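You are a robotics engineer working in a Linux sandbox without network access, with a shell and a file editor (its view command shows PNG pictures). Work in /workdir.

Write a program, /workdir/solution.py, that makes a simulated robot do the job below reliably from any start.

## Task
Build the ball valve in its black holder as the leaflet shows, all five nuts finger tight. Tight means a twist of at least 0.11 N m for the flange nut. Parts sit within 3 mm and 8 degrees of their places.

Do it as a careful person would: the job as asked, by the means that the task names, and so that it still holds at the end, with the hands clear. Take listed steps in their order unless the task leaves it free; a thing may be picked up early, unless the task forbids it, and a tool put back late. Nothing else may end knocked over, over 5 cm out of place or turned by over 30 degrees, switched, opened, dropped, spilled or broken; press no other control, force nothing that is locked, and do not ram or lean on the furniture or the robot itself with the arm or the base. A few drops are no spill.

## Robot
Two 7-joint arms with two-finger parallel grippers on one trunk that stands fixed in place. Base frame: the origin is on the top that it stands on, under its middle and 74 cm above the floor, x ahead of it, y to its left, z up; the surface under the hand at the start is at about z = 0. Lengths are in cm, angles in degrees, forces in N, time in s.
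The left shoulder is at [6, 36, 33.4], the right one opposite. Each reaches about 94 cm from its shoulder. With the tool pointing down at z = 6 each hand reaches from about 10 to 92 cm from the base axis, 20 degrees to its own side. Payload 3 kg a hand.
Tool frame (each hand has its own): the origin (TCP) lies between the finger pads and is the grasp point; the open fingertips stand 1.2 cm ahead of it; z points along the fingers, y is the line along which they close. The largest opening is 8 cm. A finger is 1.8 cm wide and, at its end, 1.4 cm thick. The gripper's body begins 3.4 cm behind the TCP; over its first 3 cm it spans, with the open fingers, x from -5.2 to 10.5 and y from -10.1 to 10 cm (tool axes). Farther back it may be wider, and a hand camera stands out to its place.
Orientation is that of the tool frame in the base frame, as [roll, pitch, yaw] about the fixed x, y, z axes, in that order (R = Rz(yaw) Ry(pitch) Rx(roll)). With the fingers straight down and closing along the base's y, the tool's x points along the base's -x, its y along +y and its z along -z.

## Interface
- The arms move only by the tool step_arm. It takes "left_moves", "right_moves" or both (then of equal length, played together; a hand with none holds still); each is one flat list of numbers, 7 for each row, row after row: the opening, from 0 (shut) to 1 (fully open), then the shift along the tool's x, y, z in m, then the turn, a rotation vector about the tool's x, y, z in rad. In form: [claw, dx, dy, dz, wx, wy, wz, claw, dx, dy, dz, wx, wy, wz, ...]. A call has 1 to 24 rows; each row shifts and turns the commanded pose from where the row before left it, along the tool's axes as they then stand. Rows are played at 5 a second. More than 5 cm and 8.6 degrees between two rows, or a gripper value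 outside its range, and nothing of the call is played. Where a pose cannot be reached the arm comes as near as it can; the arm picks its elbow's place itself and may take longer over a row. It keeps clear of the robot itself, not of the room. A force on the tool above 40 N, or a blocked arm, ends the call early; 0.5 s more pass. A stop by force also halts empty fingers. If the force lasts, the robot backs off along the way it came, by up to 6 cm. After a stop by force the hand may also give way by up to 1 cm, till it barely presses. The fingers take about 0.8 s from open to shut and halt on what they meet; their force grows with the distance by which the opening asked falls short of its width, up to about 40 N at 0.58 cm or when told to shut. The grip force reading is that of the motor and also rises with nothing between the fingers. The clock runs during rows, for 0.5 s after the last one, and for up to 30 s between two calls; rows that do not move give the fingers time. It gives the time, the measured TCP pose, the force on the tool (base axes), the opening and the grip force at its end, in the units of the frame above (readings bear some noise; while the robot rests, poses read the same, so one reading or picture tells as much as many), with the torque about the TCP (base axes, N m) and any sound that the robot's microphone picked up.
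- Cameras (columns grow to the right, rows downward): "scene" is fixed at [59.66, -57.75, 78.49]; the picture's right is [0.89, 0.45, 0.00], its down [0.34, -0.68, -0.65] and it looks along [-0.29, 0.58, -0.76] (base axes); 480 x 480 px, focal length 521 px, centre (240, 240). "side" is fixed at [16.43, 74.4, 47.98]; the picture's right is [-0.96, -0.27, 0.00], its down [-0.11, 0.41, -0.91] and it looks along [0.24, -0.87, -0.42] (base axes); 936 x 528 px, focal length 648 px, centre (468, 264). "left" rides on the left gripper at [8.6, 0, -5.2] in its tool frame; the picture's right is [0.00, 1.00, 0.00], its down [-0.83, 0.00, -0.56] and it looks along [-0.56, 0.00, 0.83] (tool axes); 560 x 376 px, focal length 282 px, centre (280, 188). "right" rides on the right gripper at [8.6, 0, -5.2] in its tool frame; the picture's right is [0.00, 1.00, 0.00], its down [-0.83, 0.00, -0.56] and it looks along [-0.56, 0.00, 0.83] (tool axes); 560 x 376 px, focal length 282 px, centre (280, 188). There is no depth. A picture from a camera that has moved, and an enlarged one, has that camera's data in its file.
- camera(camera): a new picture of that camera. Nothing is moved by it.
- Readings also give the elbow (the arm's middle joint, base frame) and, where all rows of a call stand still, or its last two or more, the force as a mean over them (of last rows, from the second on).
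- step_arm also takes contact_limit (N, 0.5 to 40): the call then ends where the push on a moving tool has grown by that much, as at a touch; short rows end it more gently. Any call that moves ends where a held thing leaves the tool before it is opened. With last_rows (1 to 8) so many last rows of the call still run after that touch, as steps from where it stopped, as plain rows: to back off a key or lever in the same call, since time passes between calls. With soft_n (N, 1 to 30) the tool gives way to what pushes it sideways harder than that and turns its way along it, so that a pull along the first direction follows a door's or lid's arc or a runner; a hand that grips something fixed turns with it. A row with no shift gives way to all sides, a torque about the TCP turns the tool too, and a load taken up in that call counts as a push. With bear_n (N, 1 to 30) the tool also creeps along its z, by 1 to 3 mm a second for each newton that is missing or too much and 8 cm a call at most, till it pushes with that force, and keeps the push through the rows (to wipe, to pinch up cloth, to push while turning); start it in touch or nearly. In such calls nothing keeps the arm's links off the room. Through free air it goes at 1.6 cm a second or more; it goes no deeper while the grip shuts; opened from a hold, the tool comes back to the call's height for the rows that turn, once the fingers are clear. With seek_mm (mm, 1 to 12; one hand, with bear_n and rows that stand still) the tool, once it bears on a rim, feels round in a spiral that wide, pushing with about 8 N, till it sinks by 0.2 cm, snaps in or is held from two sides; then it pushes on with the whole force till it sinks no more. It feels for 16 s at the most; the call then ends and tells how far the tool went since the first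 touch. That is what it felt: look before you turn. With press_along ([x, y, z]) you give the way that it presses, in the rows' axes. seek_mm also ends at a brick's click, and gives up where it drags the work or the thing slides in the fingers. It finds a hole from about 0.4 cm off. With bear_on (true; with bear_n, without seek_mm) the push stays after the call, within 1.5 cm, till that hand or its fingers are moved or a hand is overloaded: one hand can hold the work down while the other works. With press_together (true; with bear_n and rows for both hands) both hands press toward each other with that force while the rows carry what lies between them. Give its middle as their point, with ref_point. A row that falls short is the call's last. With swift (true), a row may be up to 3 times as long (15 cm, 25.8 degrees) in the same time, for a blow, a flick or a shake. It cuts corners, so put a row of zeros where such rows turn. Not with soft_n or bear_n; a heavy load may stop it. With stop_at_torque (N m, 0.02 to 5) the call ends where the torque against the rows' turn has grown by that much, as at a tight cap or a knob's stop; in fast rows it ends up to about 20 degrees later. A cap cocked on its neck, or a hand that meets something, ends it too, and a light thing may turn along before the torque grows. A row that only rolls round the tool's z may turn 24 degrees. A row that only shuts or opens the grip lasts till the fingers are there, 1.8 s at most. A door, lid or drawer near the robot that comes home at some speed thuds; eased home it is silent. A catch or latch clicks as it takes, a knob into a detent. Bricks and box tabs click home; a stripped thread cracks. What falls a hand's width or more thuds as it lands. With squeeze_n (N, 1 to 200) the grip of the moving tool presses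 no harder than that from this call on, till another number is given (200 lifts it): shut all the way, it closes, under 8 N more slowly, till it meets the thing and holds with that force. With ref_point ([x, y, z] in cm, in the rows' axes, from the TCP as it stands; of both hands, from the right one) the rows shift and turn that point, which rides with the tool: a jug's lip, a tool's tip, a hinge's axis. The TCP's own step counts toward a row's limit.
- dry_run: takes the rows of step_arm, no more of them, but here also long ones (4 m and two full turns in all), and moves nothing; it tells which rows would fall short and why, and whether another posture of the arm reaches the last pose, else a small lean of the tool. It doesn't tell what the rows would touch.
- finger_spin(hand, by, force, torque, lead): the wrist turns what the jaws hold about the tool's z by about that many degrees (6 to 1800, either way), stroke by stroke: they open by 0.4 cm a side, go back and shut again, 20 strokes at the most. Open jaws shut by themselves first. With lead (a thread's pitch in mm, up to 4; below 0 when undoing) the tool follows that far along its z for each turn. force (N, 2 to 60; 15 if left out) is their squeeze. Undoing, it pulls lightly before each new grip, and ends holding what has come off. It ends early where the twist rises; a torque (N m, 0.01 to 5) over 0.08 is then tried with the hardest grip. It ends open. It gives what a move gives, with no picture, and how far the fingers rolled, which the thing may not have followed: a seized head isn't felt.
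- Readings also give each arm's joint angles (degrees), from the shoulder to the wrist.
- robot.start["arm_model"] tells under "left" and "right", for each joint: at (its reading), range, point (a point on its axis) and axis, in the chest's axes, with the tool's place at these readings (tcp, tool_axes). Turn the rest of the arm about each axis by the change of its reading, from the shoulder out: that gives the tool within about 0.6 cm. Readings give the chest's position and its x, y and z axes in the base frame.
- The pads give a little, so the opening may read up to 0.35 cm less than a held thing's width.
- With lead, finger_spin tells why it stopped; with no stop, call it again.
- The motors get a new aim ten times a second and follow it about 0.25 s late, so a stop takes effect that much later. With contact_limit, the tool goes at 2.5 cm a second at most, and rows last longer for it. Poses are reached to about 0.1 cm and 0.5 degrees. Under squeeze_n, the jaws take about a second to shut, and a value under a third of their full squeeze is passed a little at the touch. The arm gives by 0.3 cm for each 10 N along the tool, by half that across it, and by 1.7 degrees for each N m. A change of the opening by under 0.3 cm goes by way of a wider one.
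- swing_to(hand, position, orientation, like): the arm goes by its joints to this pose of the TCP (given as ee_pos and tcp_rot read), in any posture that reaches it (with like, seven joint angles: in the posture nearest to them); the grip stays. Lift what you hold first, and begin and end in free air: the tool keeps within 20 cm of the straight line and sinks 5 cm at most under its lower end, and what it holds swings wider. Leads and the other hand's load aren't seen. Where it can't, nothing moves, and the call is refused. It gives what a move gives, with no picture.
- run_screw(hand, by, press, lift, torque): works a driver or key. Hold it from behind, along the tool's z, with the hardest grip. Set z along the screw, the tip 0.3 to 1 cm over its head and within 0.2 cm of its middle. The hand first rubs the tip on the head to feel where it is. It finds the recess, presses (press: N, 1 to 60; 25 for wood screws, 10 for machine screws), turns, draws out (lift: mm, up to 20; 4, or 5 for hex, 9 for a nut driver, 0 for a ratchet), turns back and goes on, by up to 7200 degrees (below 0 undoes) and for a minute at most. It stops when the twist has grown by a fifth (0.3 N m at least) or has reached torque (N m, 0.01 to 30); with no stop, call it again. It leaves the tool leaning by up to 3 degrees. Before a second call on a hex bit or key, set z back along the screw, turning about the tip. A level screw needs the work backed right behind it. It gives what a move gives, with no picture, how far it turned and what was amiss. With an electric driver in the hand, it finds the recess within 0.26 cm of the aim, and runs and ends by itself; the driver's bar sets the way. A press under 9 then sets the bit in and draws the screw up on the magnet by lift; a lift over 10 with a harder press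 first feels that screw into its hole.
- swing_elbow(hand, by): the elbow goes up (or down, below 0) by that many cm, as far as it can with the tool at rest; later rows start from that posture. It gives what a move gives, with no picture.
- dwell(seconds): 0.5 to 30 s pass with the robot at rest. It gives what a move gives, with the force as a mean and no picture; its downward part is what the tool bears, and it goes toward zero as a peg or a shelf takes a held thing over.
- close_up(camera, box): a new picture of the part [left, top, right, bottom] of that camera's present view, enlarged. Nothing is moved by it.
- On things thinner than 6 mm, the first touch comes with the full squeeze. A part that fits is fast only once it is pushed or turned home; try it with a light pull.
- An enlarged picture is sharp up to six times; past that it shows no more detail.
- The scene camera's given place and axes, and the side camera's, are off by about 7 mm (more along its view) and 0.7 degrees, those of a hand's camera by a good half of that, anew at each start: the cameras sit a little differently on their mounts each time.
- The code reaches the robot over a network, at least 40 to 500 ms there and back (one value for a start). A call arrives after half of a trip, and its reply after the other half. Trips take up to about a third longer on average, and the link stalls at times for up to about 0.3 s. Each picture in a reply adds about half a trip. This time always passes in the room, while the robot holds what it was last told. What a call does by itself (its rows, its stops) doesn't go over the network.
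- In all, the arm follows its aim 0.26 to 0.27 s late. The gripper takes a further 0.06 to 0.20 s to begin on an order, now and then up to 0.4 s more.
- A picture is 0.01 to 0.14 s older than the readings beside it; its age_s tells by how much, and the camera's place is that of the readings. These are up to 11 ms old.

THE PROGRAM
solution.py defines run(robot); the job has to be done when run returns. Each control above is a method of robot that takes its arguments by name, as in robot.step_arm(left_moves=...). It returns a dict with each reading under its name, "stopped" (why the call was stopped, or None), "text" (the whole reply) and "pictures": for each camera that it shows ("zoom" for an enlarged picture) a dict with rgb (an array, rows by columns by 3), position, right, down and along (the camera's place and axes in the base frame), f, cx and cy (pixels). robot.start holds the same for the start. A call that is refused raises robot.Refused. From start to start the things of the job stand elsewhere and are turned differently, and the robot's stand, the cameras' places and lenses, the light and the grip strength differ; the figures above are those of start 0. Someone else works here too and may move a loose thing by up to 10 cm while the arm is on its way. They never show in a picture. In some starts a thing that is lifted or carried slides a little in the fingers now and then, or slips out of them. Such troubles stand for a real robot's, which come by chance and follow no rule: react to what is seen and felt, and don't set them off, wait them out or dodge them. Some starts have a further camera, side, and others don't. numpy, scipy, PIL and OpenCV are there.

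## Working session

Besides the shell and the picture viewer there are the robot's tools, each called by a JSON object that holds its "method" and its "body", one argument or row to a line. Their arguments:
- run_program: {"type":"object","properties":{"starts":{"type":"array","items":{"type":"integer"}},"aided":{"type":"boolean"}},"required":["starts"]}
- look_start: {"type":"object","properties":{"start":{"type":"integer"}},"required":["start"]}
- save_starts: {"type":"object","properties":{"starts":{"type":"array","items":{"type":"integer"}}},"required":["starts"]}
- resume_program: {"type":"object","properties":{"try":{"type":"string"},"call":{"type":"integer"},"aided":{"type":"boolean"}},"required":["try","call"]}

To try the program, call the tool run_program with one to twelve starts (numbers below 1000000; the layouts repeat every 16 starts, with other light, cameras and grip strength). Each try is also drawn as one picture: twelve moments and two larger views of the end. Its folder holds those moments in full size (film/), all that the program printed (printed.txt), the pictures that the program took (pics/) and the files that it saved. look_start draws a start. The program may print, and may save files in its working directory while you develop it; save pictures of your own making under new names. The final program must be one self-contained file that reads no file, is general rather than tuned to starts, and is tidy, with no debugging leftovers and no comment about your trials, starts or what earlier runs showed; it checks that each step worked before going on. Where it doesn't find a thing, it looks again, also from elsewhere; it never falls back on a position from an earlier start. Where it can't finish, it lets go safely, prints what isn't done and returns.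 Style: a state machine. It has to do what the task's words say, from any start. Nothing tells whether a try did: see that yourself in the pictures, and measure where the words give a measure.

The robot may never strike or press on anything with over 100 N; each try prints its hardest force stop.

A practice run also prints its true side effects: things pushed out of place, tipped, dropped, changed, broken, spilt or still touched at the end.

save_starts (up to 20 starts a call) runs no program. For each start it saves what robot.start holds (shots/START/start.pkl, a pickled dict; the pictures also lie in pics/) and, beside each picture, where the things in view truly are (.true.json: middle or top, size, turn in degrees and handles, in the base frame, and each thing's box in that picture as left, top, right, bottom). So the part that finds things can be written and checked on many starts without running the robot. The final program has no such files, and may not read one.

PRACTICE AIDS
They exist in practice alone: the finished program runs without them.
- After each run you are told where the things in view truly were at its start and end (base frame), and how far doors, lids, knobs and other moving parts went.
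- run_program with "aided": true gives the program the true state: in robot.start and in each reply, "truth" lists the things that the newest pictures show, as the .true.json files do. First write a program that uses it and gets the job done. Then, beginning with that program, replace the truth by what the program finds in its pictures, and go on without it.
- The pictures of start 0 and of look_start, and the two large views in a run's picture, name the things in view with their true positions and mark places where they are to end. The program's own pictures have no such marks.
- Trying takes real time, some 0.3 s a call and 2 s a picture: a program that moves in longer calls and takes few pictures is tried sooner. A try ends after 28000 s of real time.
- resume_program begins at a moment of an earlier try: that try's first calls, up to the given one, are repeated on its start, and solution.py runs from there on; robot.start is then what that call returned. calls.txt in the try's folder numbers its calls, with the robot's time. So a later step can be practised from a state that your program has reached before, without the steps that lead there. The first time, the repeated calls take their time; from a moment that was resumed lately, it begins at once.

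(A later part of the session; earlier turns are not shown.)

```bash
cd /workdir; for s in 127 117 135 112 114 120 124 126; do echo "== $s"; grep -v "head pan" runs/033_start$s/log.txt | sed -n '/OFFSET/,$p' | grep -v "stem\|nut v\|spin\|shut" | head -32 | cut -c1-230; done
```

```text
== 127
[879 1754s]   OFFSET 0.2
[883 1761s]   in h 0.23 off [0.02 0.03] F [0.0, -0.6, 0.3] T [0.03, 0.01, 0.0]
[883 1761s]   FORCED RELEASE
[884 1762s] CHECK steel washer cpu 145 real 1783 rss 314
[888 1765s]   placed [201, 202] [ 0.09 -0.04 11.74] yaw -0.0 tilt 0.7 h 0.04 merit 1.01 | steel  [ 0.1 -0.1 11.8] y-23 t6
[888 1765s] TICK_OFF steel washer cpu 145 real 1785 rss 314
[888 1765s] FIND nut cpu 146 real 1785 rss 314
[889 1766s] REFUSED swing_to right [-15.2  13.6  33. ] it found no way there; nothing moved
[893 1780s] REFUSED swing_to right [-15.2  13.6  33. ] it found no way there; nothing moved
[901 1794s]   examine nut False [203, 204] [-33.91 -23.29   1.2 ] yaw 45.0 tilt 0.0 {'nut': 0.22} | 
[917 1829s]   survey 145 nut1.06(18,-21)
[923 1845s]   examine nut True [208, 209] [ 17.79 -21.02   0.58] yaw 92.9 tilt 0.0 {'nut': 1.15} | nut [ 17.8 -20.9   0.6] y123 t0
[923 1845s] PICK nut cpu 153 real 1832 rss 314
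[926 1852s]   approach 6 #0 left cost 1.3 lean 0 yaw 168 lift 0.00 w 1.30
[931 1858s]   gripped 1.26 refit [ 0.    0.01 -0.01] err [ 0.05  0.11 -0.  ] F [0.8, -0.7, 1.3]
[934 1860s]   held v211 same [-0.05  0.    1.  ] open 1.26 | [-0.   0.   0.9]
[934 1860s] CARRY nut cpu 153 real 1842 rss 314
[940 1871s]   held v212 same [-0.05  0.    1.  ] open 1.26 | [-0. -0.  1.]
[940 1871s] INSERT nut cpu 154 real 1853 rss 314
[944 1877s]    ! step_arm ['touch']
[944 1877s]   in h 0.68 off [ 0.01 -0.01] F [1.1, -0.1, -0.1] T [0.02, 0.0, -0.02]
[944 1877s]   in h 0.68 off [ 0.01 -0.01] F [1.1, -0.1, -0.1] T [0.02, 0.0, -0.02]
[945 1878s] CHECK nut cpu 154 real 1865 rss 314
[949 1882s]   placed [214, 215] [ 0.1  -0.05 13.1 ] yaw -0.8 tilt 0.9 h 0.70 merit 1.35 | nut [ 0.1 -0.1 13.1] y89 t1
[949 1882s] STEADY nut cpu 155 real 1868 rss 314
[954 1888s]   lever v217 yaw 0.2 [ 7.31 -0.07 10.21] yaw 0.2 tilt 6.6 | ball [ 0.  -0.   7.4] y0 t1; lever [ 5.  -0.  10.6] y0 t7
[959 1904s]   approach 8 #0 right cost 0.2 lean 58 yaw 135 lift 0.00 w 1.93
[964 1910s] SCREW nut cpu 157 real 1887 rss 315
[967 1916s]   approach 4 #0 left cost 1.8 lean 0 yaw -145 lift 0.70 w 1.30
[992 2009s]   tighten False need 0.170 given 13 rolled 19.6 open 1.25 G 39 F [0.1, 0.0, -0.6]
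[1000 2034s]   tighten False need 0.170 given 25 rolled 19.6 open 1.24 G 40 F [1.0, 0.7, -0.3]
[1003 2038s]    ! step_arm ['touch']
== 117
[849 1842s]   OFFSET -0.2
[853 1849s]    ! step_arm ['touch']
[853 1849s]   NOT IN h 1.36 off [0.12 0.02] F [-1.0, 0.2, -0.1] T [0.01, 0.04, -0.01]
[853 1849s]   FORCED RELEASE
[854 1850s] CHECK steel washer cpu 159 real 1783 rss 301
[858 1854s]   placed [208, 209] [ 0.21 -0.1  11.73] yaw 0.0 tilt 0.3 h 0.03 merit 0.36 | 
[861 1858s]   placed [208, 209, 210] [ 0.09  0.15 11.7 ] yaw -0.0 tilt 0.4 h -0.00 merit 0.42 | 
[863 1866s]   placed [208, 209, 210, 211] [ 0.29  0.16 11.5 ] yaw -0.2 tilt 1.8 h -0.20 merit 0.48 | 
[865 1874s]   placed [208, 209, 210, 211, 212] [ 0.12  0.14 11.66] yaw -0.0 tilt 0.5 h -0.04 merit 0.40 | 
[865 1874s] WIPE steel washer cpu 173 real 1813 rss 301
[868 1884s]   approach 4 #0 left cost 0.3 lean 0 yaw 30 lift 0.70 w 2.15
[869 1890s] CHECK steel washer cpu 173 real 1818 rss 301
[873 1893s]   placed [213, 214] [ 0.08  0.1  11.71] yaw -0.0 tilt 0.2 h 0.01 merit 0.47 | 
[876 1899s]   placed [213, 214, 215] [ 0.08  0.13 11.68] yaw -0.0 tilt 0.4 h -0.02 merit 0.48 | 
[878 1906s]   placed [213, 214, 215, 216] [ 0.07  0.14 11.67] yaw -0.0 tilt 0.5 h -0.03 merit 0.44 | 
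[880 1914s]   placed [213, 214, 215, 216, 217] [ 0.06  0.12 11.68] yaw -0.0 tilt 0.7 h -0.02 merit 0.39 | 
[884 1923s]   survey 145 nut0.81(26,14) stee1.13(4,12) nut0.73(-16,1) nut0.78(-13,11) nut0.80(-16,7) nut0.75(-13,-11) nut1.41(8,-1)
[892 1939s]   PRINT steel washer: it is not in its place
[892 1939s] RECOVER steel washer cpu 219 real 1895 rss 301
[892 1939s] FIND steel washer cpu 219 real 1895 rss 301
[896 1973s]   examine steel washer True [224, 225] [ 3.97 12.23  0.1 ] yaw 140.0 tilt 0.0 {'steel ': 1.07} | steel  [ 4.  12.2  0.1] y-145 t0
[896 1973s] PICK steel washer cpu 221 real 1910 rss 301
[896 1973s]   approach 0 None
[896 1973s]   approach 0 None
[896 1973s]   approach 0 None
[896 1973s]   approach 0 None
[896 1973s]   approach 0 None
[896 1973s]   approach 0 None
[896 1973s]   PRINT steel washer: it cannot be reached
[896 1973s] RECOVER steel washer cpu 224 real 1914 rss 301
[896 1973s] FIND steel washer cpu 224 real 1914 rss 301
[900 1982s]   examine steel washer True [226, 227] [ 3.96 12.22  0.1 ] yaw -150.0 tilt 0.0 {'steel ': 1.07} | steel  [ 4.  12.2  0.1] y-145 t0
== 135
[895 2062s]   OFFSET -0.16
[899 2069s]    ! step_arm ['touch']
[899 2069s]   NOT IN h 1.51 off [0.03 0.08] F [0.4, -0.4, 0.6] T [0.0, 0.0, 0.03]
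[899 2069s]   FORCED RELEASE
[900 2071s] CHECK steel washer cpu 160 real 1899 rss 302
[904 2074s]   placed [215, 216] [ 0.08 -0.16 11.83] yaw 0.0 tilt 2.7 h 0.13 merit 0.56 | 
[907 2080s]   placed [215, 216, 217] [ 0.04 -0.1  11.67] yaw 0.1 tilt 3.1 h -0.03 merit 0.45 | 
[909 2088s]   placed [215, 216, 217, 218] [-0.19 -0.16 11.7 ] yaw -0.0 tilt 0.1 h -0.00 merit 0.28 | 
[911 2095s]   placed [215, 216, 217, 218, 219] [ 0.02 -0.04 11.79] yaw 0.0 tilt 3.9 h 0.09 merit 0.42 | 
[911 2095s] WIPE steel washer cpu 174 real 1930 rss 302
[914 2105s]   approach 4 #0 right cost 0.1 lean 0 yaw -120 lift 0.70 w 2.15
[915 2110s]    ! step_arm ['touch']
[915 2110s] CHECK steel washer cpu 174 real 1938 rss 302
[919 2114s]   placed [220, 221] [-0.02 -0.02 11.89] yaw 0.0 tilt 1.2 h 0.19 merit 0.48 | 
[922 2119s]   placed [220, 221, 222] [ 0.02 -0.14 11.69] yaw 0.0 tilt 0.1 h -0.01 merit 0.34 | 
[924 2127s]   placed [220, 221, 222, 223] [ 0.06 -0.15 11.67] yaw -0.0 tilt 0.3 h -0.03 merit 0.35 | 
[926 2135s]   placed [220, 221, 222, 223, 224] [ 0.06 -0.15 11.67] yaw -0.0 tilt 0.7 h -0.03 merit 0.38 | 
[936 2161s]   survey 145 nut0.97(31,19) nut0.83(-38,-11) nut0.74(-13,11) nut0.70(-13,-11) nut1.32(8,-2) nut0.75(-17,1)
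[944 2178s]   PRINT steel washer: it is not in its place
[944 2178s] RECOVER steel washer cpu 223 real 2032 rss 302
[944 2178s] FIND steel washer cpu 223 real 2032 rss 302
[948 2214s]   examine steel washer False [233, 234] [-16.62   1.17   1.2 ] yaw 90.0 tilt 0.0 {'nut': 0.66, 'steel ': 0.52} | 
[952 2222s]   examine steel washer False [235, 236] [-16.16   7.56   1.2 ] yaw 90.0 tilt 0.0 {'steel ': 0.57} | 
[958 2238s]   examine steel washer False [237, 238] [15.85  1.7   1.2 ] yaw 90.0 tilt 0.0 {'steel ': 0.29} | 
[986 2293s]   survey 960 nut1.05(31,19) stee1.04(-3,-19)
[1000 2359s]   examine steel washer True [256, 257] [ -2.5  -18.88   0.05] yaw 90.0 tilt 0.0 {'steel ': 1.04} | steel  [ -2.5 -18.9   0.1] y173 t0
[1000 2359s] PICK steel washer cpu 275 real 2169 rss 308
[1003 2368s]   approach 4 #0 right cost 2.2 lean 0 yaw -150 lift 0.18 w 2.15
[1007 2374s]    ! step_arm ['touch']
[1010 2380s]   gripped 2.08 refit [-0.03  0.01 -0.04] err [ 0.08  0.09 -0.17] F [1.6, -3.9, 4.6]
[1013 2384s]   held v259 same [-0.08  0.    1.24] open 2.08 | [-0.   0.   1.2]
[1013 2384s] CARRY steel washer cpu 275 real 2182 rss 308
== 112
[804 1496s]   OFFSET -0.2
[808 1502s]   in h 0.60 off [-0.1  0. ] F [0.3, -0.5, -0.1] T [0.04, -0.01, 0.05]
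[808 1502s]   FORCED RELEASE
[809 1503s] CHECK steel washer cpu 131 real 1601 rss 284
[813 1506s]   placed [193, 194] [ 0.16  0.09 11.84] yaw -0.1 tilt 2.7 h 0.14 merit 0.81 | steel  [ 0.1 -0.  11.8] y-45 t7
[813 1506s] TICK_OFF steel washer cpu 131 real 1604 rss 284
[813 1506s] FIND nut cpu 131 real 1604 rss 284
[820 1523s]   examine nut True [195, 196] [36.11  3.22  1.41] yaw 162.2 tilt 0.0 {'nut': 1.05} | nut [36.1  3.2  1.4] y70 t0
[820 1523s] PICK nut cpu 133 real 1615 rss 284
[823 1529s]   approach 6 #0 right cost 1.7 lean 10 yaw -168 lift 0.00 w 1.30
[828 1535s]   gripped 1.22 refit [-0.  0.  0.] err [ 0.07 -0.05  0.07] F [-1.0, -0.6, 0.2]
[831 1537s]   held v198 same [ 0.08 -0.    0.93] open 1.22 | [0.1 0.  0.9]
[831 1537s] CARRY nut cpu 135 real 1626 rss 284
[835 1543s]   held v199 same [ 0.08 -0.    0.93] open 1.22 | [0.  0.  0.9]
[835 1543s] INSERT nut cpu 135 real 1632 rss 284
[839 1549s]    ! step_arm ['touch']
[839 1549s]   in h 0.75 off [-0.01 -0.05] F [-0.1, -0.1, 0.5] T [0.05, -0.02, 0.04]
[839 1549s]   in h 0.75 off [-0.01 -0.05] F [-0.1, -0.1, 0.5] T [0.05, -0.02, 0.04]
[840 1550s] CHECK nut cpu 135 real 1641 rss 284
[844 1552s]   placed [201, 202] [ 0.05  0.12 13.17] yaw -0.1 tilt 2.7 h 0.77 merit 1.20 | nut [ 0.1  0.1 13.1] y88 t1
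[844 1552s] STEADY nut cpu 136 real 1644 rss 284
[849 1558s]   lever v204 yaw 0.3 [ 7.34  0.14 10.33] yaw 0.3 tilt 6.5 | ball [0.  0.1 7.4] y179 t1; lever [ 5.   0.1 10.6] y0 t7
[852 1565s]   approach 8 #0 right cost 0.5 lean 58 yaw 90 lift 0.00 w 1.93
[857 1571s] SCREW nut cpu 138 real 1659 rss 284
[860 1576s]   approach 4 #0 left cost 1.7 lean 0 yaw -140 lift 0.77 w 1.30
[886 1667s]   tighten False need 0.170 given 13 rolled 20.1 open 1.25 G 34 F [1.5, 0.5, 0.6]
[894 1691s]   tighten False need 0.170 given 26 rolled 19.8 open 1.23 G 35 F [0.1, -0.8, -0.1]
[902 1721s]   tighten False need 0.170 given 38 rolled 19.5 open 1.25 G 36 F [-0.3, 0.0, 0.5]
[909 1745s]    ! step_arm ['touch']
[910 1746s]   tighten True need 0.170 given 41 rolled 9.6 open 1.27 G 34 F [-0.6, 0.3, -0.3]
[913 1749s]    ! step_arm ['touch']
[914 1750s]   tighten True need 0.170 given 41 rolled 5.6 open 1.25 G 34 F [-1.1, -0.8, 0.2]
== 114
[820 1584s]   OFFSET -0.16
[824 1591s]   in h 0.31 off [ 0.04 -0.02] F [0.9, 0.6, 0.0] T [0.0, -0.05, 0.04]
[824 1591s]   FORCED RELEASE
[825 1592s] CHECK steel washer cpu 140 real 1640 rss 332
[829 1595s]   placed [196, 197] [ 0.19  0.13 11.74] yaw -0.0 tilt 0.2 h 0.04 merit 0.84 | steel  [ 0.2  0.1 11.8] y-35 t7
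[829 1595s] TICK_OFF steel washer cpu 140 real 1642 rss 332
[829 1595s] FIND nut cpu 140 real 1642 rss 332
[834 1600s]   examine nut True [198, 199] [33.11 -6.49  1.41] yaw 67.5 tilt 0.0 {'nut': 1.19} | nut [33.1 -6.5  1.4] y-21 t0
[834 1600s] PICK nut cpu 142 real 1648 rss 332
[837 1607s]   approach 6 #0 right cost 1.1 lean 0 yaw -67 lift 0.07 w 1.50
[842 1613s]   gripped 1.37 refit [0.01 0.   0.07] err [-0.12  0.11 -0.09] F [2.6, 2.9, 2.2]
[845 1615s]   held v201 same [ 0.12 -0.    1.16] open 1.36 | [ 0.2 -0.   1.3]
[845 1615s] CARRY nut cpu 143 real 1657 rss 332
[849 1621s]   held v202 same [ 0.12 -0.    1.16] open 1.36 | [0.1 0.  1.2]
[849 1621s] INSERT nut cpu 144 real 1662 rss 332
[853 1626s]    ! step_arm ['touch']
[853 1626s]   in h 0.80 off [ 0.02 -0.01] F [0.1, 1.2, -0.5] T [0.02, -0.01, 0.01]
[853 1626s]   in h 0.80 off [ 0.02 -0.01] F [0.1, 1.2, -0.5] T [0.02, -0.01, 0.01]
[854 1627s] CHECK nut cpu 144 real 1671 rss 332
[858 1630s]   placed [204, 205] [ 0.15  0.06 13.19] yaw 0.5 tilt 3.6 h 0.79 merit 1.26 | nut [ 0.2  0.1 13.1] y90 t1
[858 1630s] STEADY nut cpu 144 real 1673 rss 332
[863 1636s]   lever v207 yaw 0.2 [ 7.41  0.09 10.41] yaw 0.2 tilt 6.8 | ball [0.1 0.1 7.4] y0 t1; lever [ 5.1  0.2 10.6] y0 t7
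[866 1646s]   approach 8 #0 right cost 0.2 lean 58 yaw 135 lift 0.00 w 1.93
[871 1652s] SCREW nut cpu 147 real 1689 rss 332
[876 1666s]   approach 4 #0 left cost 1.9 lean 0 yaw 155 lift 0.79 w 1.30
[903 1757s]   tighten False need 0.170 given 13 rolled 19.9 open 1.23 G 25 F [-1.8, 2.7, 0.5]
[911 1782s]   tighten False need 0.170 given 26 rolled 19.6 open 1.28 G 26 F [-0.1, 0.7, 0.7]
[919 1809s]   tighten False need 0.170 given 38 rolled 19.7 open 1.26 G 26 F [0.6, 0.2, 0.8]
[922 1813s]    ! step_arm ['touch']
[926 1818s]    ! step_arm ['touch']
[927 1819s]   tighten True need 0.170 given 40 rolled 9.1 open 1.24 G 26 F [0.0, -0.3, 0.9]
[930 1822s]    ! step_arm ['touch']
== 120
[903 1862s]   OFFSET -0.2
[907 1868s]    ! step_arm ['touch']
[907 1868s]   NOT IN h 1.66 off [ 0.07 -0.05] F [0.8, -0.2, 0.0] T [-0.01, -0.01, 0.02]
[907 1868s]   FORCED RELEASE
[908 1870s] CHECK steel washer cpu 158 real 1790 rss 303
[912 1873s]   placed [223, 224] [ 0.08 -0.11 11.81] yaw -0.0 tilt 2.9 h 0.11 merit 0.59 | steel  [-0.3  0.2 12.8] y-90 t79
[915 1879s]   placed [223, 224, 225] [ 0.1  -0.11 11.78] yaw 0.0 tilt 1.1 h 0.08 merit 0.62 | steel  [-0.3  0.2 12.8] y-90 t79
[917 1885s]   placed [223, 224, 225, 226] [ 0.1  -0.08 11.83] yaw 0.0 tilt 1.6 h 0.13 merit 0.53 | steel  [-0.3  0.2 12.8] y-90 t79
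[919 1896s]   placed [223, 224, 225, 226, 227] [ 0.04 -0.02 11.7 ] yaw 0.0 tilt 0.3 h 0.00 merit 0.42 | steel  [-0.3  0.2 12.8] y-90 t79
[919 1896s] WIPE steel washer cpu 173 real 1824 rss 303
[922 1907s]   approach 4 #0 left cost 0.0 lean 0 yaw 150 lift 0.70 w 2.15
[923 1912s] CHECK steel washer cpu 173 real 1834 rss 303
[927 1916s]   placed [228, 229] [ 0.    0.02 11.72] yaw -0.0 tilt 0.1 h 0.02 merit 0.43 | steel  [-0.2  0.3 12.8] y-107 t78
[930 1921s]   placed [228, 229, 230] [ 0.14  0.21 12.47] yaw 0.1 tilt 4.3 h 0.77 merit 0.50 | steel  [-0.2  0.3 12.8] y-107 t78
[932 1928s]   placed [228, 229, 230, 231] [ 0.12  0.23 12.51] yaw 0.0 tilt 4.0 h 0.81 merit 0.44 | steel  [-0.2  0.3 12.8] y-107 t78
[934 1937s]   placed [228, 229, 230, 231, 232] [-0.04  0.06 11.99] yaw 0.0 tilt 2.7 h 0.29 merit 0.50 | steel  [-0.2  0.3 12.8] y-107 t78
[942 1960s]   survey 145 nut1.20(-10,8) nut0.76(13,11)
[950 1974s]   PRINT steel washer: it is not in its place
[950 1974s] RECOVER steel washer cpu 220 real 1919 rss 303
[950 1974s] FIND steel washer cpu 220 real 1919 rss 303
[956 2016s]   examine steel washer False [240, 241] [-16.41   1.37   1.2 ] yaw 90.0 tilt 0.0 {'steel ': 0.51} | 
[960 2022s]   examine steel washer False [242, 243] [-16.33   7.45   1.2 ] yaw 90.0 tilt 0.0 {'steel ': 0.46} | 
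[964 2028s]   examine steel washer False [244, 245] [-10.32   8.21   0.61] yaw 82.6 tilt 0.0 {'nut': 1.12} | nut [-10.4   8.3   0.6] y-128 t0
[998 2088s]   survey 960 nut1.03(-11,8)
[1012 2151s]   examine steel washer False [266, 267] [34.63 -6.09  1.2 ] yaw 90.0 tilt 0.0 {'steel ': 0.52} | 
[1016 2160s]   examine steel washer False [268, 269] [-10.4    8.33   0.62] yaw 85.6 tilt 0.0 {'nut': 1.19} | nut [-10.4   8.3   0.6] y-128 t0
[1020 2167s]   examine steel washer False [270, 271] [-13.05 -10.83   1.2 ] yaw 90.0 tilt 0.0 {'steel ': 0.37} | 
[1024 2174s]   examine steel washer False [272, 273] [16.11  1.67  1.2 ] yaw 90.0 tilt 0.0 {'steel ': 0.25} | 
[1042 2207s] REFUSED swing_to left [-5.4 16.1 37. ] it found no way there; nothing moved
[1078 2277s]   survey 1536 nut1.01(-10,8) nut0.71(19,8) nut0.70(29,8) nut0.71(63,39)
[1083 2295s]   examine steel washer False [297, 298] [55.12 39.84  1.2 ] yaw 90.0 tilt 0.0 {'steel ': 0.33} | 
[1087 2302s]   examine steel washer False [299, 300] [29.11 -5.7   1.2 ] yaw 90.0 tilt 0.0 {'steel ': 0.43} | 
== 124
[848 1710s]   OFFSET 0.16
[852 1717s]   in h 0.14 off [ 0.01 -0.03] F [-0.1, -0.4, -0.1] T [0.0, 0.02, 0.0]
[852 1717s]   FORCED RELEASE
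[853 1719s] CHECK steel washer cpu 209 real 1787 rss 448
[857 1722s]   placed [210, 211] [ 0.07 -0.01 11.69] yaw 0.0 tilt 0.3 h -0.01 merit 0.81 | steel  [ 0.   0.1 11.8] y-35 t7
[857 1722s] TICK_OFF steel washer cpu 210 real 1789 rss 448
[857 1722s] FIND nut cpu 210 real 1789 rss 448
[862 1728s]   examine nut True [212, 213] [32.25 -2.35  1.4 ] yaw 97.2 tilt 0.0 {'nut': 1.18} | nut [32.3 -2.2  1.4] y7 t0
[862 1728s] PICK nut cpu 212 real 1795 rss 448
[865 1736s]   approach 6 #0 left cost 1.2 lean 0 yaw -173 lift 0.00 w 1.30
[870 1742s]   gripped 1.26 refit [-0.   -0.02 -0.03] err [-0.07 -0.05  0.05] F [0.2, 0.2, 0.2]
[873 1744s]   held v215 same [0.07 0.   0.95] open 1.26 | [0.2 0.1 0.8]
[873 1744s] CARRY nut cpu 213 real 1805 rss 448
[877 1750s]   held v216 same [0.07 0.   0.95] open 1.26 | [0.2 0.  0.9]
[877 1750s] INSERT nut cpu 213 real 1813 rss 448
[881 1757s]    ! step_arm ['touch']
[881 1757s]   in h 0.69 off [ 0.13 -0.03] F [-0.4, -0.1, 1.0] T [0.0, 0.05, 0.0]
[881 1757s]   in h 0.69 off [ 0.13 -0.03] F [-0.4, -0.1, 1.0] T [0.0, 0.05, 0.0]
[882 1758s] CHECK nut cpu 213 real 1826 rss 448
[886 1762s]   placed [218, 219] [ 0.06  0.07 12.97] yaw 1.8 tilt 2.0 h 0.57 merit 1.19 | nut [ 0.   0.1 13.1] y90 t0
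[886 1762s] STEADY nut cpu 214 real 1829 rss 448
[891 1768s]   lever v221 yaw 0.1 [ 7.29  0.01 10.4 ] yaw 0.1 tilt 5.8 | ball [0.  0.1 7.4] y0 t0; lever [ 5.   0.2 10.6] y0 t6
[896 1785s]   approach 8 #0 right cost 0.3 lean 58 yaw 90 lift 0.00 w 1.93
[901 1792s] SCREW nut cpu 216 real 1849 rss 448
[904 1797s]   approach 4 #0 left cost 1.7 lean 0 yaw 10 lift 0.57 w 1.30
[931 1892s]   tighten False need 0.170 given 13 rolled 19.7 open 1.27 G 31 F [-0.4, -1.3, 0.4]
[939 1918s]   tighten False need 0.170 given 25 rolled 19.7 open 1.25 G 30 F [1.5, 2.7, -0.7]
[942 1923s]    ! step_arm ['touch']
[947 1931s]   tighten False need 0.170 given 38 rolled 19.9 open 1.25 G 31 F [0.7, -1.0, 0.7]
[950 1936s]    ! step_arm ['touch']
[951 1938s]   tighten True need 0.170 given 49 rolled 17.4 open 1.23 G 31 F [-0.1, 0.1, 0.5]
[954 1941s]    ! step_arm ['touch']
== 126
[795 1477s]   OFFSET 0.16
[799 1482s]    ! step_arm ['touch']
[799 1482s]   NOT IN h 1.55 off [ 0.03 -0.12] F [0.3, -0.3, 0.9] T [0.0, 0.01, 0.0]
[799 1482s]   FORCED RELEASE
[800 1483s] CHECK steel washer cpu 131 real 1562 rss 307
[804 1485s]   placed [196, 197] [-0.04  0.08 11.71] yaw -0.0 tilt 0.1 h 0.01 merit 0.43 | 
[807 1490s]   placed [196, 197, 198] [-0.05  0.08 11.7 ] yaw 0.0 tilt 0.3 h 0.00 merit 0.48 | 
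[809 1498s]   placed [196, 197, 198, 199] [-0.05  0.09 11.69] yaw 0.0 tilt 0.2 h -0.01 merit 0.44 | 
[811 1505s]   placed [196, 197, 198, 199, 200] [-0.04  0.1  11.68] yaw 0.0 tilt 0.3 h -0.02 merit 0.43 | 
[811 1505s] WIPE steel washer cpu 148 real 1598 rss 307
[814 1515s]   approach 4 #0 left cost 0.3 lean 0 yaw 150 lift 0.70 w 2.15
[815 1520s] CHECK steel washer cpu 148 real 1604 rss 307
[819 1523s]   placed [201, 202] [ 0.01  0.16 11.9 ] yaw -0.0 tilt 2.7 h 0.20 merit 0.55 | 
[822 1527s]   placed [201, 202, 203] [ 0.02  0.02 11.78] yaw 0.0 tilt 0.4 h 0.08 merit 0.42 | 
[824 1535s]   placed [201, 202, 203, 204] [-0.   -0.09 11.72] yaw -0.1 tilt 2.1 h 0.02 merit 0.50 | 
[826 1543s]   placed [201, 202, 203, 204, 205] [ 0.01 -0.1  11.69] yaw -0.0 tilt 1.2 h -0.01 merit 0.47 | 
[838 1568s]   survey 145 stee1.12(2,9) nut0.79(12,4)
[846 1585s]   PRINT steel washer: it is not in its place
[846 1585s] RECOVER steel washer cpu 201 real 1696 rss 307
[846 1585s] FIND steel washer cpu 201 real 1696 rss 307
[852 1624s]   examine steel washer True [215, 216, 217] [2.17 8.41 0.05] yaw -100.0 tilt 0.0 {'steel ': 0.96} | steel  [2.2 8.4 0.1] y-167 t180
[852 1624s] PICK steel washer cpu 204 real 1716 rss 307
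[855 1633s]   approach 2 #0 right cost 2.5 lean 0 yaw 155 lift 0.18 w 2.15
[859 1637s]    ! step_arm ['touch']
[862 1642s]   gripped 2.08 refit [-0.01  0.   -0.01] err [-0.06 -0.13 -0.15] F [0.6, 2.0, 4.6]
[865 1644s]   held v219 same [0.06 0.   1.23] open 2.06 | [0.1 0.  1.2]
[865 1644s] CARRY steel washer cpu 205 real 1728 rss 307
[869 1650s]   held v220 same [0.06 0.   1.23] open 2.06 | [ 0.  -0.   1.2]
[869 1650s] INSERT steel washer cpu 205 real 1732 rss 307
[873 1656s]   in h 0.12 off [-0.03 -0.04] F [-0.1, 0.0, 0.0] T [0.0, 0.0, 0.0]
[874 1658s] CHECK steel washer cpu 206 real 1739 rss 307
[878 1660s]   placed [222, 223] [ 0.1   0.03 11.7 ] yaw -0.0 tilt 1.2 h -0.00 merit 0.91 | steel  [ 0.1 -0.  11.8] y-172 t173
```

```bash
cd /workdir; for r in runs/02[2359]_* runs/031_* runs/032_*; do grep -v "head pan" $r/log.txt | awk -v r=$r '/INSERT steel/{f=1; printf "%s: ", r} f&&/touch/{printf "T "} f&&/(in|NOT IN) h/{sub(/^.*\]   /,""); printf "%s %s %s %s| ", $1,$2,$3,$4} f&&/placed/{match($0,/merit [0-9.]+/); printf "%s", substr($0,RSTART,RLENGTH); n=split($0,a,"|"); print " " a[n]; f=0}'; done; grep -n "STEEL_WASHER" src/*.py
```

```text
runs/022_start18: in h 0.08 off| merit 0.86  steel  [ 0.1 -0.  11.8] y-9 t7
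runs/022_start21: in h 0.12 off| merit 0.82  steel  [ 0.1  0.  11.8] y-16 t7
runs/022_start22: in h 0.16 off| merit 0.87  steel  [ 0.   0.1 11.8] y-35 t7
runs/022_start26: in h 0.20 off| merit 0.79  steel  [ 0.1 -0.  11.8] y-39 t7
runs/022_start27: in h 0.14 off| merit 0.86  steel  [ 0.   0.1 11.8] y-55 t6
runs/022_start29: in h 0.01 off| merit 0.82  steel  [ 0.  -0.  11.8] y-24 t7
runs/023_start32: in h 0.53 off| merit 0.97  steel  [ 0.1  0.  11.8] y-25 t7
runs/023_start36: in h 0.39 off| merit 0.84  steel  [ 0.1 -0.1 11.8] y-44 t7
runs/023_start40: in h 0.35 off| merit 0.63  steel  [ 0.1 -0.  11.8] y-63 t7
runs/023_start41: in h 0.10 off| merit 0.78  steel  [ 0.2 -0.  11.8] y-13 t7
runs/023_start44: in h 0.18 off| merit 0.82  steel  [ 0.1 -0.1 11.8] y-35 t7
runs/023_start46: T NOT IN h 1.36| runs/023_start46: in h 0.70 off| merit 0.72  steel  [ 0.3  0.1 11.8] y-29 t7
runs/025_start49: in h 0.24 off| merit 0.88  steel  [ 0.3  0.  11.8] y-41 t7
runs/025_start51: in h 0.13 off| merit 0.79  steel  [ 0.1  0.1 11.8] y-45 t7
runs/025_start53: in h 0.19 off| merit 0.98  steel  [ 0.2  0.  11.8] y-99 t7
runs/025_start58: in h 0.21 off| merit 0.55  steel  [ 0.3  0.  11.8] y-8 t7
runs/025_start59: in h 0.08 off| merit 0.78  steel  [ 0.1 -0.  11.8] y-53 t7
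runs/029_start65: in h 0.05 off| merit 0.72  steel  [ 0.2  0.1 11.8] y-50 t7
runs/029_start66: T NOT IN h 1.46| T NOT IN h 1.45| T NOT IN h 1.46| T NOT IN h 1.49| T NOT IN h 1.44| in h 0.19 off| merit 0.85  steel  [ 0.   0.1 11.8] y-15 t7
runs/029_start69: in h 0.09 off| merit 0.94  steel  [ 0.2  0.1 11.8] y-56 t7
runs/029_start70: T NOT IN h 1.30| runs/029_start70: T NOT IN h 1.40| T NOT IN h 1.36| T NOT IN h 1.45| T in h 1.11 off| merit 1.00  steel  [ 0.2  0.  11.8] y-36 t7
runs/029_start71: in h 0.14 off| merit 0.78  steel  [ 0.1  0.1 11.8] y-29 t7
runs/029_start74: T NOT IN h 1.25| runs/029_start74: in h 0.82 off| merit 0.96  steel  [ 0.1  0.  11.8] y-38 t7
runs/029_start77: in h 0.45 off| merit 0.82  steel  [ 0.2 -0.  11.8] y-27 t7
runs/029_start79: in h 0.10 off| merit 0.85  steel  [ 0.2  0.  11.8] y-28 t7
runs/031_start101: T in h 1.12 off| merit 0.79  steel  [-0.  -0.1 13. ] y-28 t48
runs/031_start103: in h 0.18 off| merit 0.90  steel  [ 0.2  0.1 11.8] y23 t7
runs/031_start106: T NOT IN h 1.55| T NOT IN h 1.59| T NOT IN h 1.56| T NOT IN h 1.59| T NOT IN h 1.58| in h 0.26 off| merit 0.77  steel  [ 0.2  0.  11.8] y-39 t7
runs/031_start107: T NOT IN h 1.32| runs/031_start107: in h 0.41 off| merit 0.78  steel  [ 0.1  0.1 11.8] y-52 t7
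runs/031_start109: in h 0.10 off| merit 0.85  steel  [ 0.1 -0.  11.8] y-26 t7
runs/031_start111: T in h 1.15 off| merit 0.46  steel  [ 0.1  0.1 13. ] y-56 t37
runs/031_start97: T NOT IN h 1.52| in h 0.23 off| merit 0.63  steel  [ 0.3 -0.1 11.8] y-14 t7
runs/031_start99: in h 0.19 off| merit 0.97  steel  [ 0.2  0.  11.8] y-41 t7
runs/032_start100: in h 0.08 off| merit 0.88  steel  [-0.1 -0.  11.6] y-25 t4
runs/032_start100: in h 0.05 off| merit 0.89  steel  [ 0.  -0.1 11.6] y-24 t1
runs/032_start100: T NOT IN h 1.64| T NOT IN h 1.65| in h -0.04 off| merit 0.89  steel  [-0.1 -0.  11.6] y-23 t4
runs/032_start100: in h -0.02 off| merit 0.86  steel  [ 0.  -0.  11.6] y-22 t1
runs/032_start105: in h 0.00 off| merit 0.93  steel  [-0.1 -0.  11.6] y-45 t3
runs/032_start105: in h 0.09 off| merit 0.93  steel  [ 0.  -0.  11.6] y-46 t4
runs/032_start105: T in h 0.09 off| merit 0.89  steel  [ 0.  -0.1 11.6] y-45 t4
runs/032_start105: in h -0.02 off| merit 0.93  steel  [ 0.  -0.  11.6] y-44 t4
runs/032_start119: in h 0.00 off| merit 0.87  steel  [ 0.  -0.  11.6] y21 t5
runs/032_start119: T NOT IN h 1.61| in h -0.06 off| merit 0.86  steel  [ 0.  -0.  11.6] y21 t3
runs/032_start119: T NOT IN h 1.72| T NOT IN h 1.68| in h 0.02 off| merit 0.85  steel  [-0.1 -0.  11.6] y19 t3
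runs/032_start119: in h -0.01 off| merit 0.91  steel  [ 0.  -0.  11.6] y17 t3
runs/032_start122: T NOT IN h 1.36| runs/032_start122: in h -0.01 off| merit 0.96  steel  [ 0.  -0.1 11.6] y-12 t4
runs/032_start122: in h -0.05 off| merit 0.93  steel  [-0.1 -0.  11.6] y-12 t3
runs/032_start122: T NOT IN h 1.64| T NOT IN h 1.62| in h -0.03 off| merit 0.90  steel  [ 0.  -0.1 11.6] y-16 t2
runs/032_start122: T NOT IN h 1.62| in h -0.03 off| merit 0.86  steel  [ 0.  -0.  11.6] y-18 t1
src/c_parts.py:151:STEEL_WASHER = ring("steel washer", "steel", 2.15, 0.95, 0.2, 0.85)
src/c_parts.py:152:KINDS = (SEAT, BALL, THRUST_WASHER, GASKET, BONNET, NUT, PACKING_RING, BUSH, LEVER, STEEL_WASHER)
src/e_finding.py:239:        kinds = small if strength > 3 else [kind for kind in small if kind is STEEL_WASHER]
src/j_grips.py:56:    STEEL_WASHER: [Pinch((0, 0, 0), 2.15, (0, 0.1), 0.3, LEVEL)],
src/j_grips.py:279:    grip = cheapest(grips_of(STEEL_WASHER))[0]
src/l_job.py:31:    Step(STEEL_WASHER, shift(z=11.7), 1.6, 1.1, True),
src/l_job.py:218:        if kind is STEEL_WASHER and not self.wiped:
```

```bash
cd /workdir; cat src/j_grips.py
```

```text
# ---------------------------------------------------------------- grips

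FINGERTIP = 1.2
HOVER = 4.5
PUSHES = (6, 10)  # how far a part that is hemmed in may be pushed
STROKE = 60.0  # degrees that a nut is turned between two grips


@dataclass
class Pinch:
    """Where a part may be taken between the fingers, in the part's own frame."""
    centre: tuple
    width: float
    face: tuple  # half the level length and half the height of the faces that the pads meet
    depth: float  # how far the fingertips should reach past the centre
    slants: tuple  # pitches of the hand about the line along which the fingers close
    yaws: tuple = (0,)
    rolls: tuple = (0,)  # tilts of that line against the part
    asides: tuple = (0,)  # shifts of the hand across its pads
    cost: float = 0.0
    exact: bool = True  # if not, the part may shift as the pads close, and has to be laid down and taken anew
    endwise: bool = False  # the fingers close along the part's axis


def toppled(centre, diameter, face, height, yaws=(0,)):
    """The pinches for a small round part that lies on its side or upside down."""
    return [Pinch(centre, diameter, face, 0.4, STEEP, yaws, asides=either_way(0, 0.4), cost=0.5, exact=False),
            Pinch((0, 0, 0), height, (0.4, 0.4 * diameter), 0.5, either_way(0, 15), yaws, either_way(0, 10),
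                  cost=0.8, exact=False, endwise=True)]


LEVEL, LEANING = either_way(0, 4, 8, 12, 20), either_way(0, 10, 20, 30, 40)
STEEP = either_way(48, 56, 64, 72, 82, 100, 120, 135, 143)
ALL_ROUND = tuple(range(0, 180, 15))
PINCHES = {
    SEAT: [Pinch((0, 0, 1.5), 0.62, (1.2, 0.38), 0.6, LEANING, (90,)),
           Pinch((0, 0, 0.9), 3.8, (0.3, 0.5), 0.5, STEEP, cost=0.5, exact=False)],
    BALL: [Pinch((0, 0, 7.0), 0.81, (0.4, 0.45), 0.2, LEANING, (0, 90)),
           Pinch((0, 0, 5.4), 1.19, (0, 0.5), 0.5, either_way(35, 48, 56, 64, 72), ALL_ROUND, cost=0.8),
           Pinch((0, 0, 3.4), 1.19, (0, 0.5), 0.6, either_way(64, 82, 100), ALL_ROUND, cost=0.8, exact=False)],
    THRUST_WASHER: [Pinch((0, 0, 0), 2.2, (0, 0.135), 0.45, LEVEL)],
    GASKET: [*[Pinch((x, 0, 0), 5.6, (0.5, 0.1), 0.5, LEVEL, rolls=rolls, cost=cost, exact=0 in rolls)
               for x, cost in ((3.0, 0), (2.4, 0.3), (1.5, 0.6), (0, 1))
               for rolls in (either_way(0, 3), either_way(6, 8, 10.5))],
             *[Pinch(centre, width, (0.7, 0.1), 0.6, LEVEL, (yaw,), either_way(0, 10), cost=0.5, exact=False)
               for centre, width, yaw in (((3.37, 0, 0), 2.25, 90), ((0, 2.38, 0), 0.85, 0), ((1.1, 2.38, 0), 0.85, 0))]],
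    BONNET: [Pinch((0, 0, 1.65), 2.8, (0, 0.6), 0.25, LEANING, ALL_ROUND)],
    NUT: [Pinch((0, 0, 0.05), 1.3, (0.35, 0.5), 0.25, LEANING),
          Pinch((0, 0, 0.05), 1.5, (0, 0.5), 0.25, LEANING, (30,), cost=0.5),
          *toppled((0, 0, -0.55), 1.66, (0, 0), 1.18, (0, 30))],
    PACKING_RING: [Pinch((0, 0, 0), 2.0, (0, 0.37), 0.22, LEANING), *toppled((0, 0, 0), 2.0, (0, 0.37), 0.76)],
    BUSH: [Pinch((0, 0, 0.25), 2.73, (0, 0.37), 0.3, LEANING), *toppled((0, 0, 0.25), 2.73, (0, 0.37), 1.28)],
    LEVER: [Pinch((x, 0, 0), 1.93, (0.9, 0.26), 0.6, LEANING, (yaw,), rolls, cost=cost, exact=rolls == (0,))
            for x, yaw, cost in ((-2.8, 0, 0), (-1.6, 0, 0.5), (0, 0, 1), (-2.8, 180, 2))
            for rolls in ((0,), either_way(12, 22, 32))],
    STEEL_WASHER: [Pinch((0, 0, 0), 2.15, (0, 0.1), 0.3, LEVEL)],
}


class Grip:
    """One pinch with one attitude of the hand.  tool is the hand's pose in the part's frame."""

    def __init__(self, kind, pinch, yaw, slant, roll=0, aside=0):
        self.width, self.centre, self.exact = pinch.width, np.array(pinch.centre, float), pinch.exact
        self.cost = pinch.cost + abs(slant) / 90 + abs(roll) / 30 + abs(aside) / 2
        self.thin = 0 < pinch.face[1] < 0.15
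        self.full_bite = np.clip(2 * pinch.face[1], 0.35, 0.6) if pinch.face[1] else 0.45
        level = frame(pinch.centre) @ turn(Z, yaw) @ turn(X, 90 * pinch.endwise)
        self.faces = apply(level, [[(a * pinch.face[0], side * pinch.width / 2, b * pinch.face[1])
                                    for a in (-1, 0, 1) for b in np.linspace(-1, 1, 7)] for side in (1, -1)])
        steep = pinch.slants not in (LEANING, LEVEL)
        depth = pinch.depth + pinch.width / 2 * abs(np.sin(np.radians(roll)))
        aside += 0 if steep else 0.4 * np.clip(slant / 30, -1, 1)
        self.tool = level @ turn(X, roll) @ pointing(0, slant) @ shift(aside, 0, depth - FINGERTIP)
        away = -self.tool[:3, 2] if steep else level[:3, 2]
        opening = pinch.width * (1 + abs(roll) / 100) + 0.1
        fingers = Shape(finger_blocks(opening), 5.0)
        for _ in range(30):
            deeper = frame(-0.1 * away) @ self.tool
            if max(fingers.depth(apply(inverse(deeper), kind.shape.rims[0])).max(),
                   kind.shape.depth(apply(deeper, finger_points(opening))).max()) < 0:
                break
            self.tool = frame(0.05 * away) @ self.tool

    def bite(self, held):
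        """How deep the faces lie between the pads, as a share of a full bite.  held: the part in the tool's frame."""
        x, _, z = np.moveaxis(apply(held, self.faces), -1, 0)
        return min(np.minimum(0.9 - np.abs(x), FINGERTIP - z).max(1).min() / self.full_bite, 1.0)

    def centred(self, held):
        """The part's pose in the tool's frame once the pads have closed on it."""
        centre = apply(held, self.centre)
        squared = align(held[:3, :3] @ self.tool[:3, 1], Y)
        return frame(centre * [1, 0, 1]) @ squared @ frame(-centre) @ held


@functools.cache
def grips_of(kind, fine=False):
    """All grips for a kind of part, or the exact ones in finer steps for a part that is hemmed in."""
    grips = []
    for pinch in PINCHES[kind]:
        yaws, slants, asides = pinch.yaws, pinch.slants, pinch.asides
        if fine:
            slants = np.interp(np.arange(3 * len(slants) - 2) / 3, range(len(slants)), slants) if pinch.exact else ()
            yaws = yaws if pinch.face[0] or len(yaws) > 1 else np.add(yaws, (-5, 0, 5))
            asides = either_way(0, 0.5) if kind.reach < 2 else asides
        grips += [Grip(kind, pinch, *way) for way in itertools.product(yaws, slants, pinch.rolls, asides)]
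    return [grip for grip in grips if grip.bite(inverse(grip.tool)) > 0.35]


@dataclass(eq=False)
class Reach:
    """A pose of the tool for picking or placing, and the pose of the part that goes with it."""
    tool: np.ndarray
    part: np.ndarray
    cost: float
    lift: float  # how much higher the hand has to stay so as to touch nothing
    grip: Grip
    opening: float
    arm: Arm = None
    joints: np.ndarray = None

    @property
    def raised(self):
        return shift(z=self.lift) @ self.tool

    @property
    def held(self):
        return inverse(self.raised) @ self.part

    def like(self, other):
        return self.arm is other.arm and angle_between(self.tool[:3, 2], other.tool[:3, 2]) < 15 \
            and angle_of(inverse(self.tool) @ other.tool) < 50 and distance(self.tool, other.tool) < 8


def lean_cost(tools):
    return np.degrees(np.arccos(np.clip(-tools[:, 2, 2], -1, 1))) / 70


def pick_options(grip, poses, least_bite, terrain):
    """The ways to close this grip on a part; poses are all the same to the eye."""
    tools = poses @ grip.tool
    usable = (tools[:, 2, 2] < -0.6) & (np.abs(tools[:, 2, 1]) < 0.6)
    poses, tools, found = poses[usable], tools[usable], {}
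    for spare, extra in ((0.6, 0.4), (1.4, 0.0)) if usable.any() else ():
        gaps = terrain.hand_gaps(tools, grip.width, grip.width + spare)
        lifts = np.maximum((-0.07 if grip.thin else 0.08) - gaps[:, 0], 0)
        costs = grip.cost + extra + lean_cost(tools) + (gaps[:, 1:] + lifts[:, None] < -0.02) @ [0.6, 0.2]
        for k, (pose, tool, lift, cost) in enumerate(zip(poses, tools, lifts, costs)):
            option = Reach(tool, pose, cost, lift, grip, grip.width + spare)
            bite = grip.bite(option.held)
            option.cost += 2.5 * (1 - bite)
            if bite > least_bite and (k not in found or option.cost < found[k].cost):
                found[k] = option
    return list(found.values())


def place_options(grip, held, goals, terrain):
    """The ways to bring the held part to one of the goals, or to just above it."""
    tools = goals.poses @ inverse(held)
    usable = (tools[:, 2, 2] < -0.3) & (np.abs(tools[:, 2, 1]) < 0.6)
    poses, tools = goals.poses[usable], tools[usable]
    if not usable.any():
        return []
    lifts = np.maximum(0.1 - terrain.hand_gaps(tools, grip.width, grip.width + 0.8), 0)
    tight = lifts[:, 1] > goals.drop
    chosen = np.where(tight, lifts[:, 0], lifts[:, 1])
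    costs = 0.4 * tight + 0.15 * (lifts[:, 2] > goals.drop) + 0.6 * chosen / goals.drop + 0.5 * lean_cost(tools)
    return [Reach(tool, pose, cost, lift, grip, grip.width + 0.8)
            for tool, pose, cost, lift in zip(tools, poses, costs + goals.costs[usable], chosen) if lift <= goals.drop]


def reachable(arm, options, above):
    """Those of the options that the arm reaches, also from so far above, with their postures; the best first."""
    if not options:
        return []
    tools = np.array([option.raised for option in options])
    joints, margins = arm.postures(np.concatenate([tools, shift(z=above) @ tools]))
    joints, margins = joints[:len(tools)], margins.reshape(2, -1).min(0)
    costs = 0.06 * np.maximum(18 - margins, 0) + 0.06 * np.abs(joints - arm.joints).max(1)
    found = [replace(option, cost=option.cost + cost, arm=arm, joints=posture)
             for option, cost, posture, margin in zip(options, costs, joints, margins) if margin > 4]
    return cheapest(found)


def cheapest(options, count=None):
    return sorted(options, key=lambda option: option.cost)[:count]


def diverse(options, count):
    """The best options, passing over those that are much like a better one."""
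    chosen = []
    for option in cheapest(options):
        if len(chosen) < count and not any(option.like(other) for other in chosen):
            chosen.append(option)
    return chosen


def plan(bench, grips, poses, least_bite, goals, terrain):
    """Ways to pick a part from which the same arm can bring it to one of the goals, the best first."""
    choices, plans = [], []
    for grip in grips:
        picks = cheapest(pick_options(grip, poses, least_bite, terrain))
        places = cheapest(place_options(grip, picks[0].held, goals, terrain), 40) if picks else []
        if places:
            choices.append((picks[0].cost + places[0].cost, picks, places))
    for least, picks, places in sorted(choices, key=lambda choice: choice[0]):
        if plans and least > cheapest(plans)[0].cost + (-0.2 if len(diverse(plans, 6)) == 6 else 1.0):
            break
        for arm in bench.arms:
            starts = reachable(arm, picks, 10)
            ends = reachable(arm, places, 8) if starts else []
            for start in starts if ends else []:
                onward = min(end.cost + 0.08 * np.abs(end.joints - start.joints).max() for end in ends)
                plans.append(replace(start, cost=start.cost + onward + bench.awkwardness(arm, start.part[:3, 3])))
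    return diverse(plans, 6)


def push_options(bench, spot, terrain):
    """For each open way, the best pose from which the shut fingers can push a part along it, and where that ends."""
    kind, middle, hemmed, options = spot.kind, spot.pose[:3, 3], bench.terrain(), []
    hull, floor = apply(spot.pose, kind.shape.hull), kind.lowest(spot.pose)
    level = floor + np.clip(middle[2] - floor - 0.2, 0, 0.4) - 0.03
    for way, length in itertools.product(headings(16) @ bench.leaflet[:3, :3].T, PUSHES):
        slides = np.array([frame(along * way) for along in np.linspace(0, length, length + 1)])
        if terrain.gaps(slides[1:] @ spot.pose, kind.shape.hull)[:, 0].min() < -0.1:
            continue
        pushes, across = [], np.cross(Z, way)
        for side, skew, pitch in itertools.product(range(0, 360, 90), either_way(0, 18), (0, -15, -25, -31, 15, 30, 45)):
            attitude = align(X, way) @ pointing(side + skew, pitch)
            fingers = apply(attitude, finger_points(0.002))
            fingers = fingers[fingers[:, 2] < fingers[:, 2].min() + hull[:, 2].max() - floor]
            back = np.max(fingers @ way) - np.min((hull - middle) @ way) + 0.4
            for aside in (0, 0.6, -0.6):
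                origin = (middle - back * way + (aside - np.median(fingers @ across)) * across) * [1, 1, 0]
                tool = frame(origin + (level - fingers[:, 2].min()) * Z) @ attitude
                if hemmed.hand_gaps(tool[None], 0.002)[0, 0] > -0.08:
                    gaps = terrain.hand_gaps(slides[::2] @ tool, 0.002).min(0)
                    cost = abs(pitch) / 60 + abs(skew) / 40 + abs(aside) + 0.3 * (gaps[1:] < -0.08).sum() + length / 10
                    pushes += [Reach(tool, slides[-1] @ spot.pose, cost, 0.0, grips_of(kind)[0], 0.0)] * int(gaps[0] > -0.08)
        options += free_options(bench, cheapest(pushes, 30), middle)[:1]
    return options


def free_options(bench, options, point):
    """The options that an arm which is not steadying the lever reaches, the best first."""
    return cheapest([replace(option, cost=option.cost + bench.awkwardness(arm, point))
                     for arm in bench.arms if not arm.steadying for option in reachable(arm, options, 10)])


def spin_options(bench, nut, home):
    """Upright poses of the hand round a nut that is home, from which it can roll half a stroke either way."""
    grip, terrain, options = cheapest(grips_of(NUT))[0], bench.terrain(without=NUT.shape), []
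    rolls = np.array([turn(Z, roll) for roll in np.linspace(-0.6, 0.7, 7) * STROKE])
    for yaw in range(0, 360, 10):
        tool = home @ turn(Z, yaw) @ grip.tool
        gaps = terrain.hand_gaps(tool @ rolls, 1.3, 2.1).min(0)
        if gaps[0] > 0:
            behind_stem = angle_between(tool[:2, 0], (bench.holder - home)[:2, 3]) < 45 and home[2, 3] < 10
            cost = (gaps[1:] < 0) @ [1.0, 0.3] + 0.4 * behind_stem
            options.append(Reach(tool, home, cost, max(nut[2, 3] - home[2, 3], 0), grip, 2.1))
    return diverse([option for option in free_options(bench, options, nut[:3, 3])
                    if option.arm.chain.margin(option.joints, 6) > STROKE], 4)


def squaring_options(bench, ball):
    """Ways to take the square of the stem, above the gland bush."""
    terrain, options = bench.terrain(without=BALL.shape), []
    for yaw, slant in itertools.product(range(0, 360, 90), either_way(0, 10, 20)):
        grip = Grip(BALL, PINCHES[BALL][0], yaw, slant)
        lift = max(0.15 - terrain.hand_gaps(ball[None] @ grip.tool, 0.8, 2.4)[0, 0], 0)
        if lift < 0.4:
            options.append(Reach(ball @ grip.tool, ball, grip.cost + lift, lift, grip, 2.4))
    return diverse(free_options(bench, options, ball[:3, 3]), 4)


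def wiping_options(bench, washer):
    """Upright poses of the hand with the fingers on either side of the stem, just above a washer that is home."""
    grip = cheapest(grips_of(STEEL_WASHER))[0]
    options = [Reach(washer @ twin @ grip.tool, washer, 0.0, 0.7, grip, 1.25) for twin in spun([UPRIGHT], 30)]
    return diverse(free_options(bench, options, washer[:3, 3]), 4)


def steadying_options(bench, lever):
    """Ways to set the fingers as a fork round the lever's end, which leave room for the other hand above the stem."""
    terrain, options = bench.terrain(without=LEVER.shape), []
    for (yaw, side), slant, skew in itertools.product(((0, 1), (180, -1)), (25, 35, 45, 55, 65), either_way(0, 15, 25)):
        width = 1.93 + 2.3 * np.tan(np.radians(abs(skew))) / np.cos(np.radians(slant))
        grip = Grip(LEVER, Pinch((2.7, 0, 0), width, (0.9, 0.26), 1.2, ()), yaw + skew, side * slant)
        if terrain.hand_gaps(lever[None] @ grip.tool, width + 2)[0, 2] > 0:
            cost = abs(slant - 55) / 30 + abs(skew) / 20 + 0.5 * (side > 0)
            options.append(Reach(lever @ grip.tool, lever, cost, 0.0, grip, width + 2))
    return reachable(max(bench.arms, key=lambda arm: arm.base @ lever[:3, 0]), options, 12)[:8]
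```

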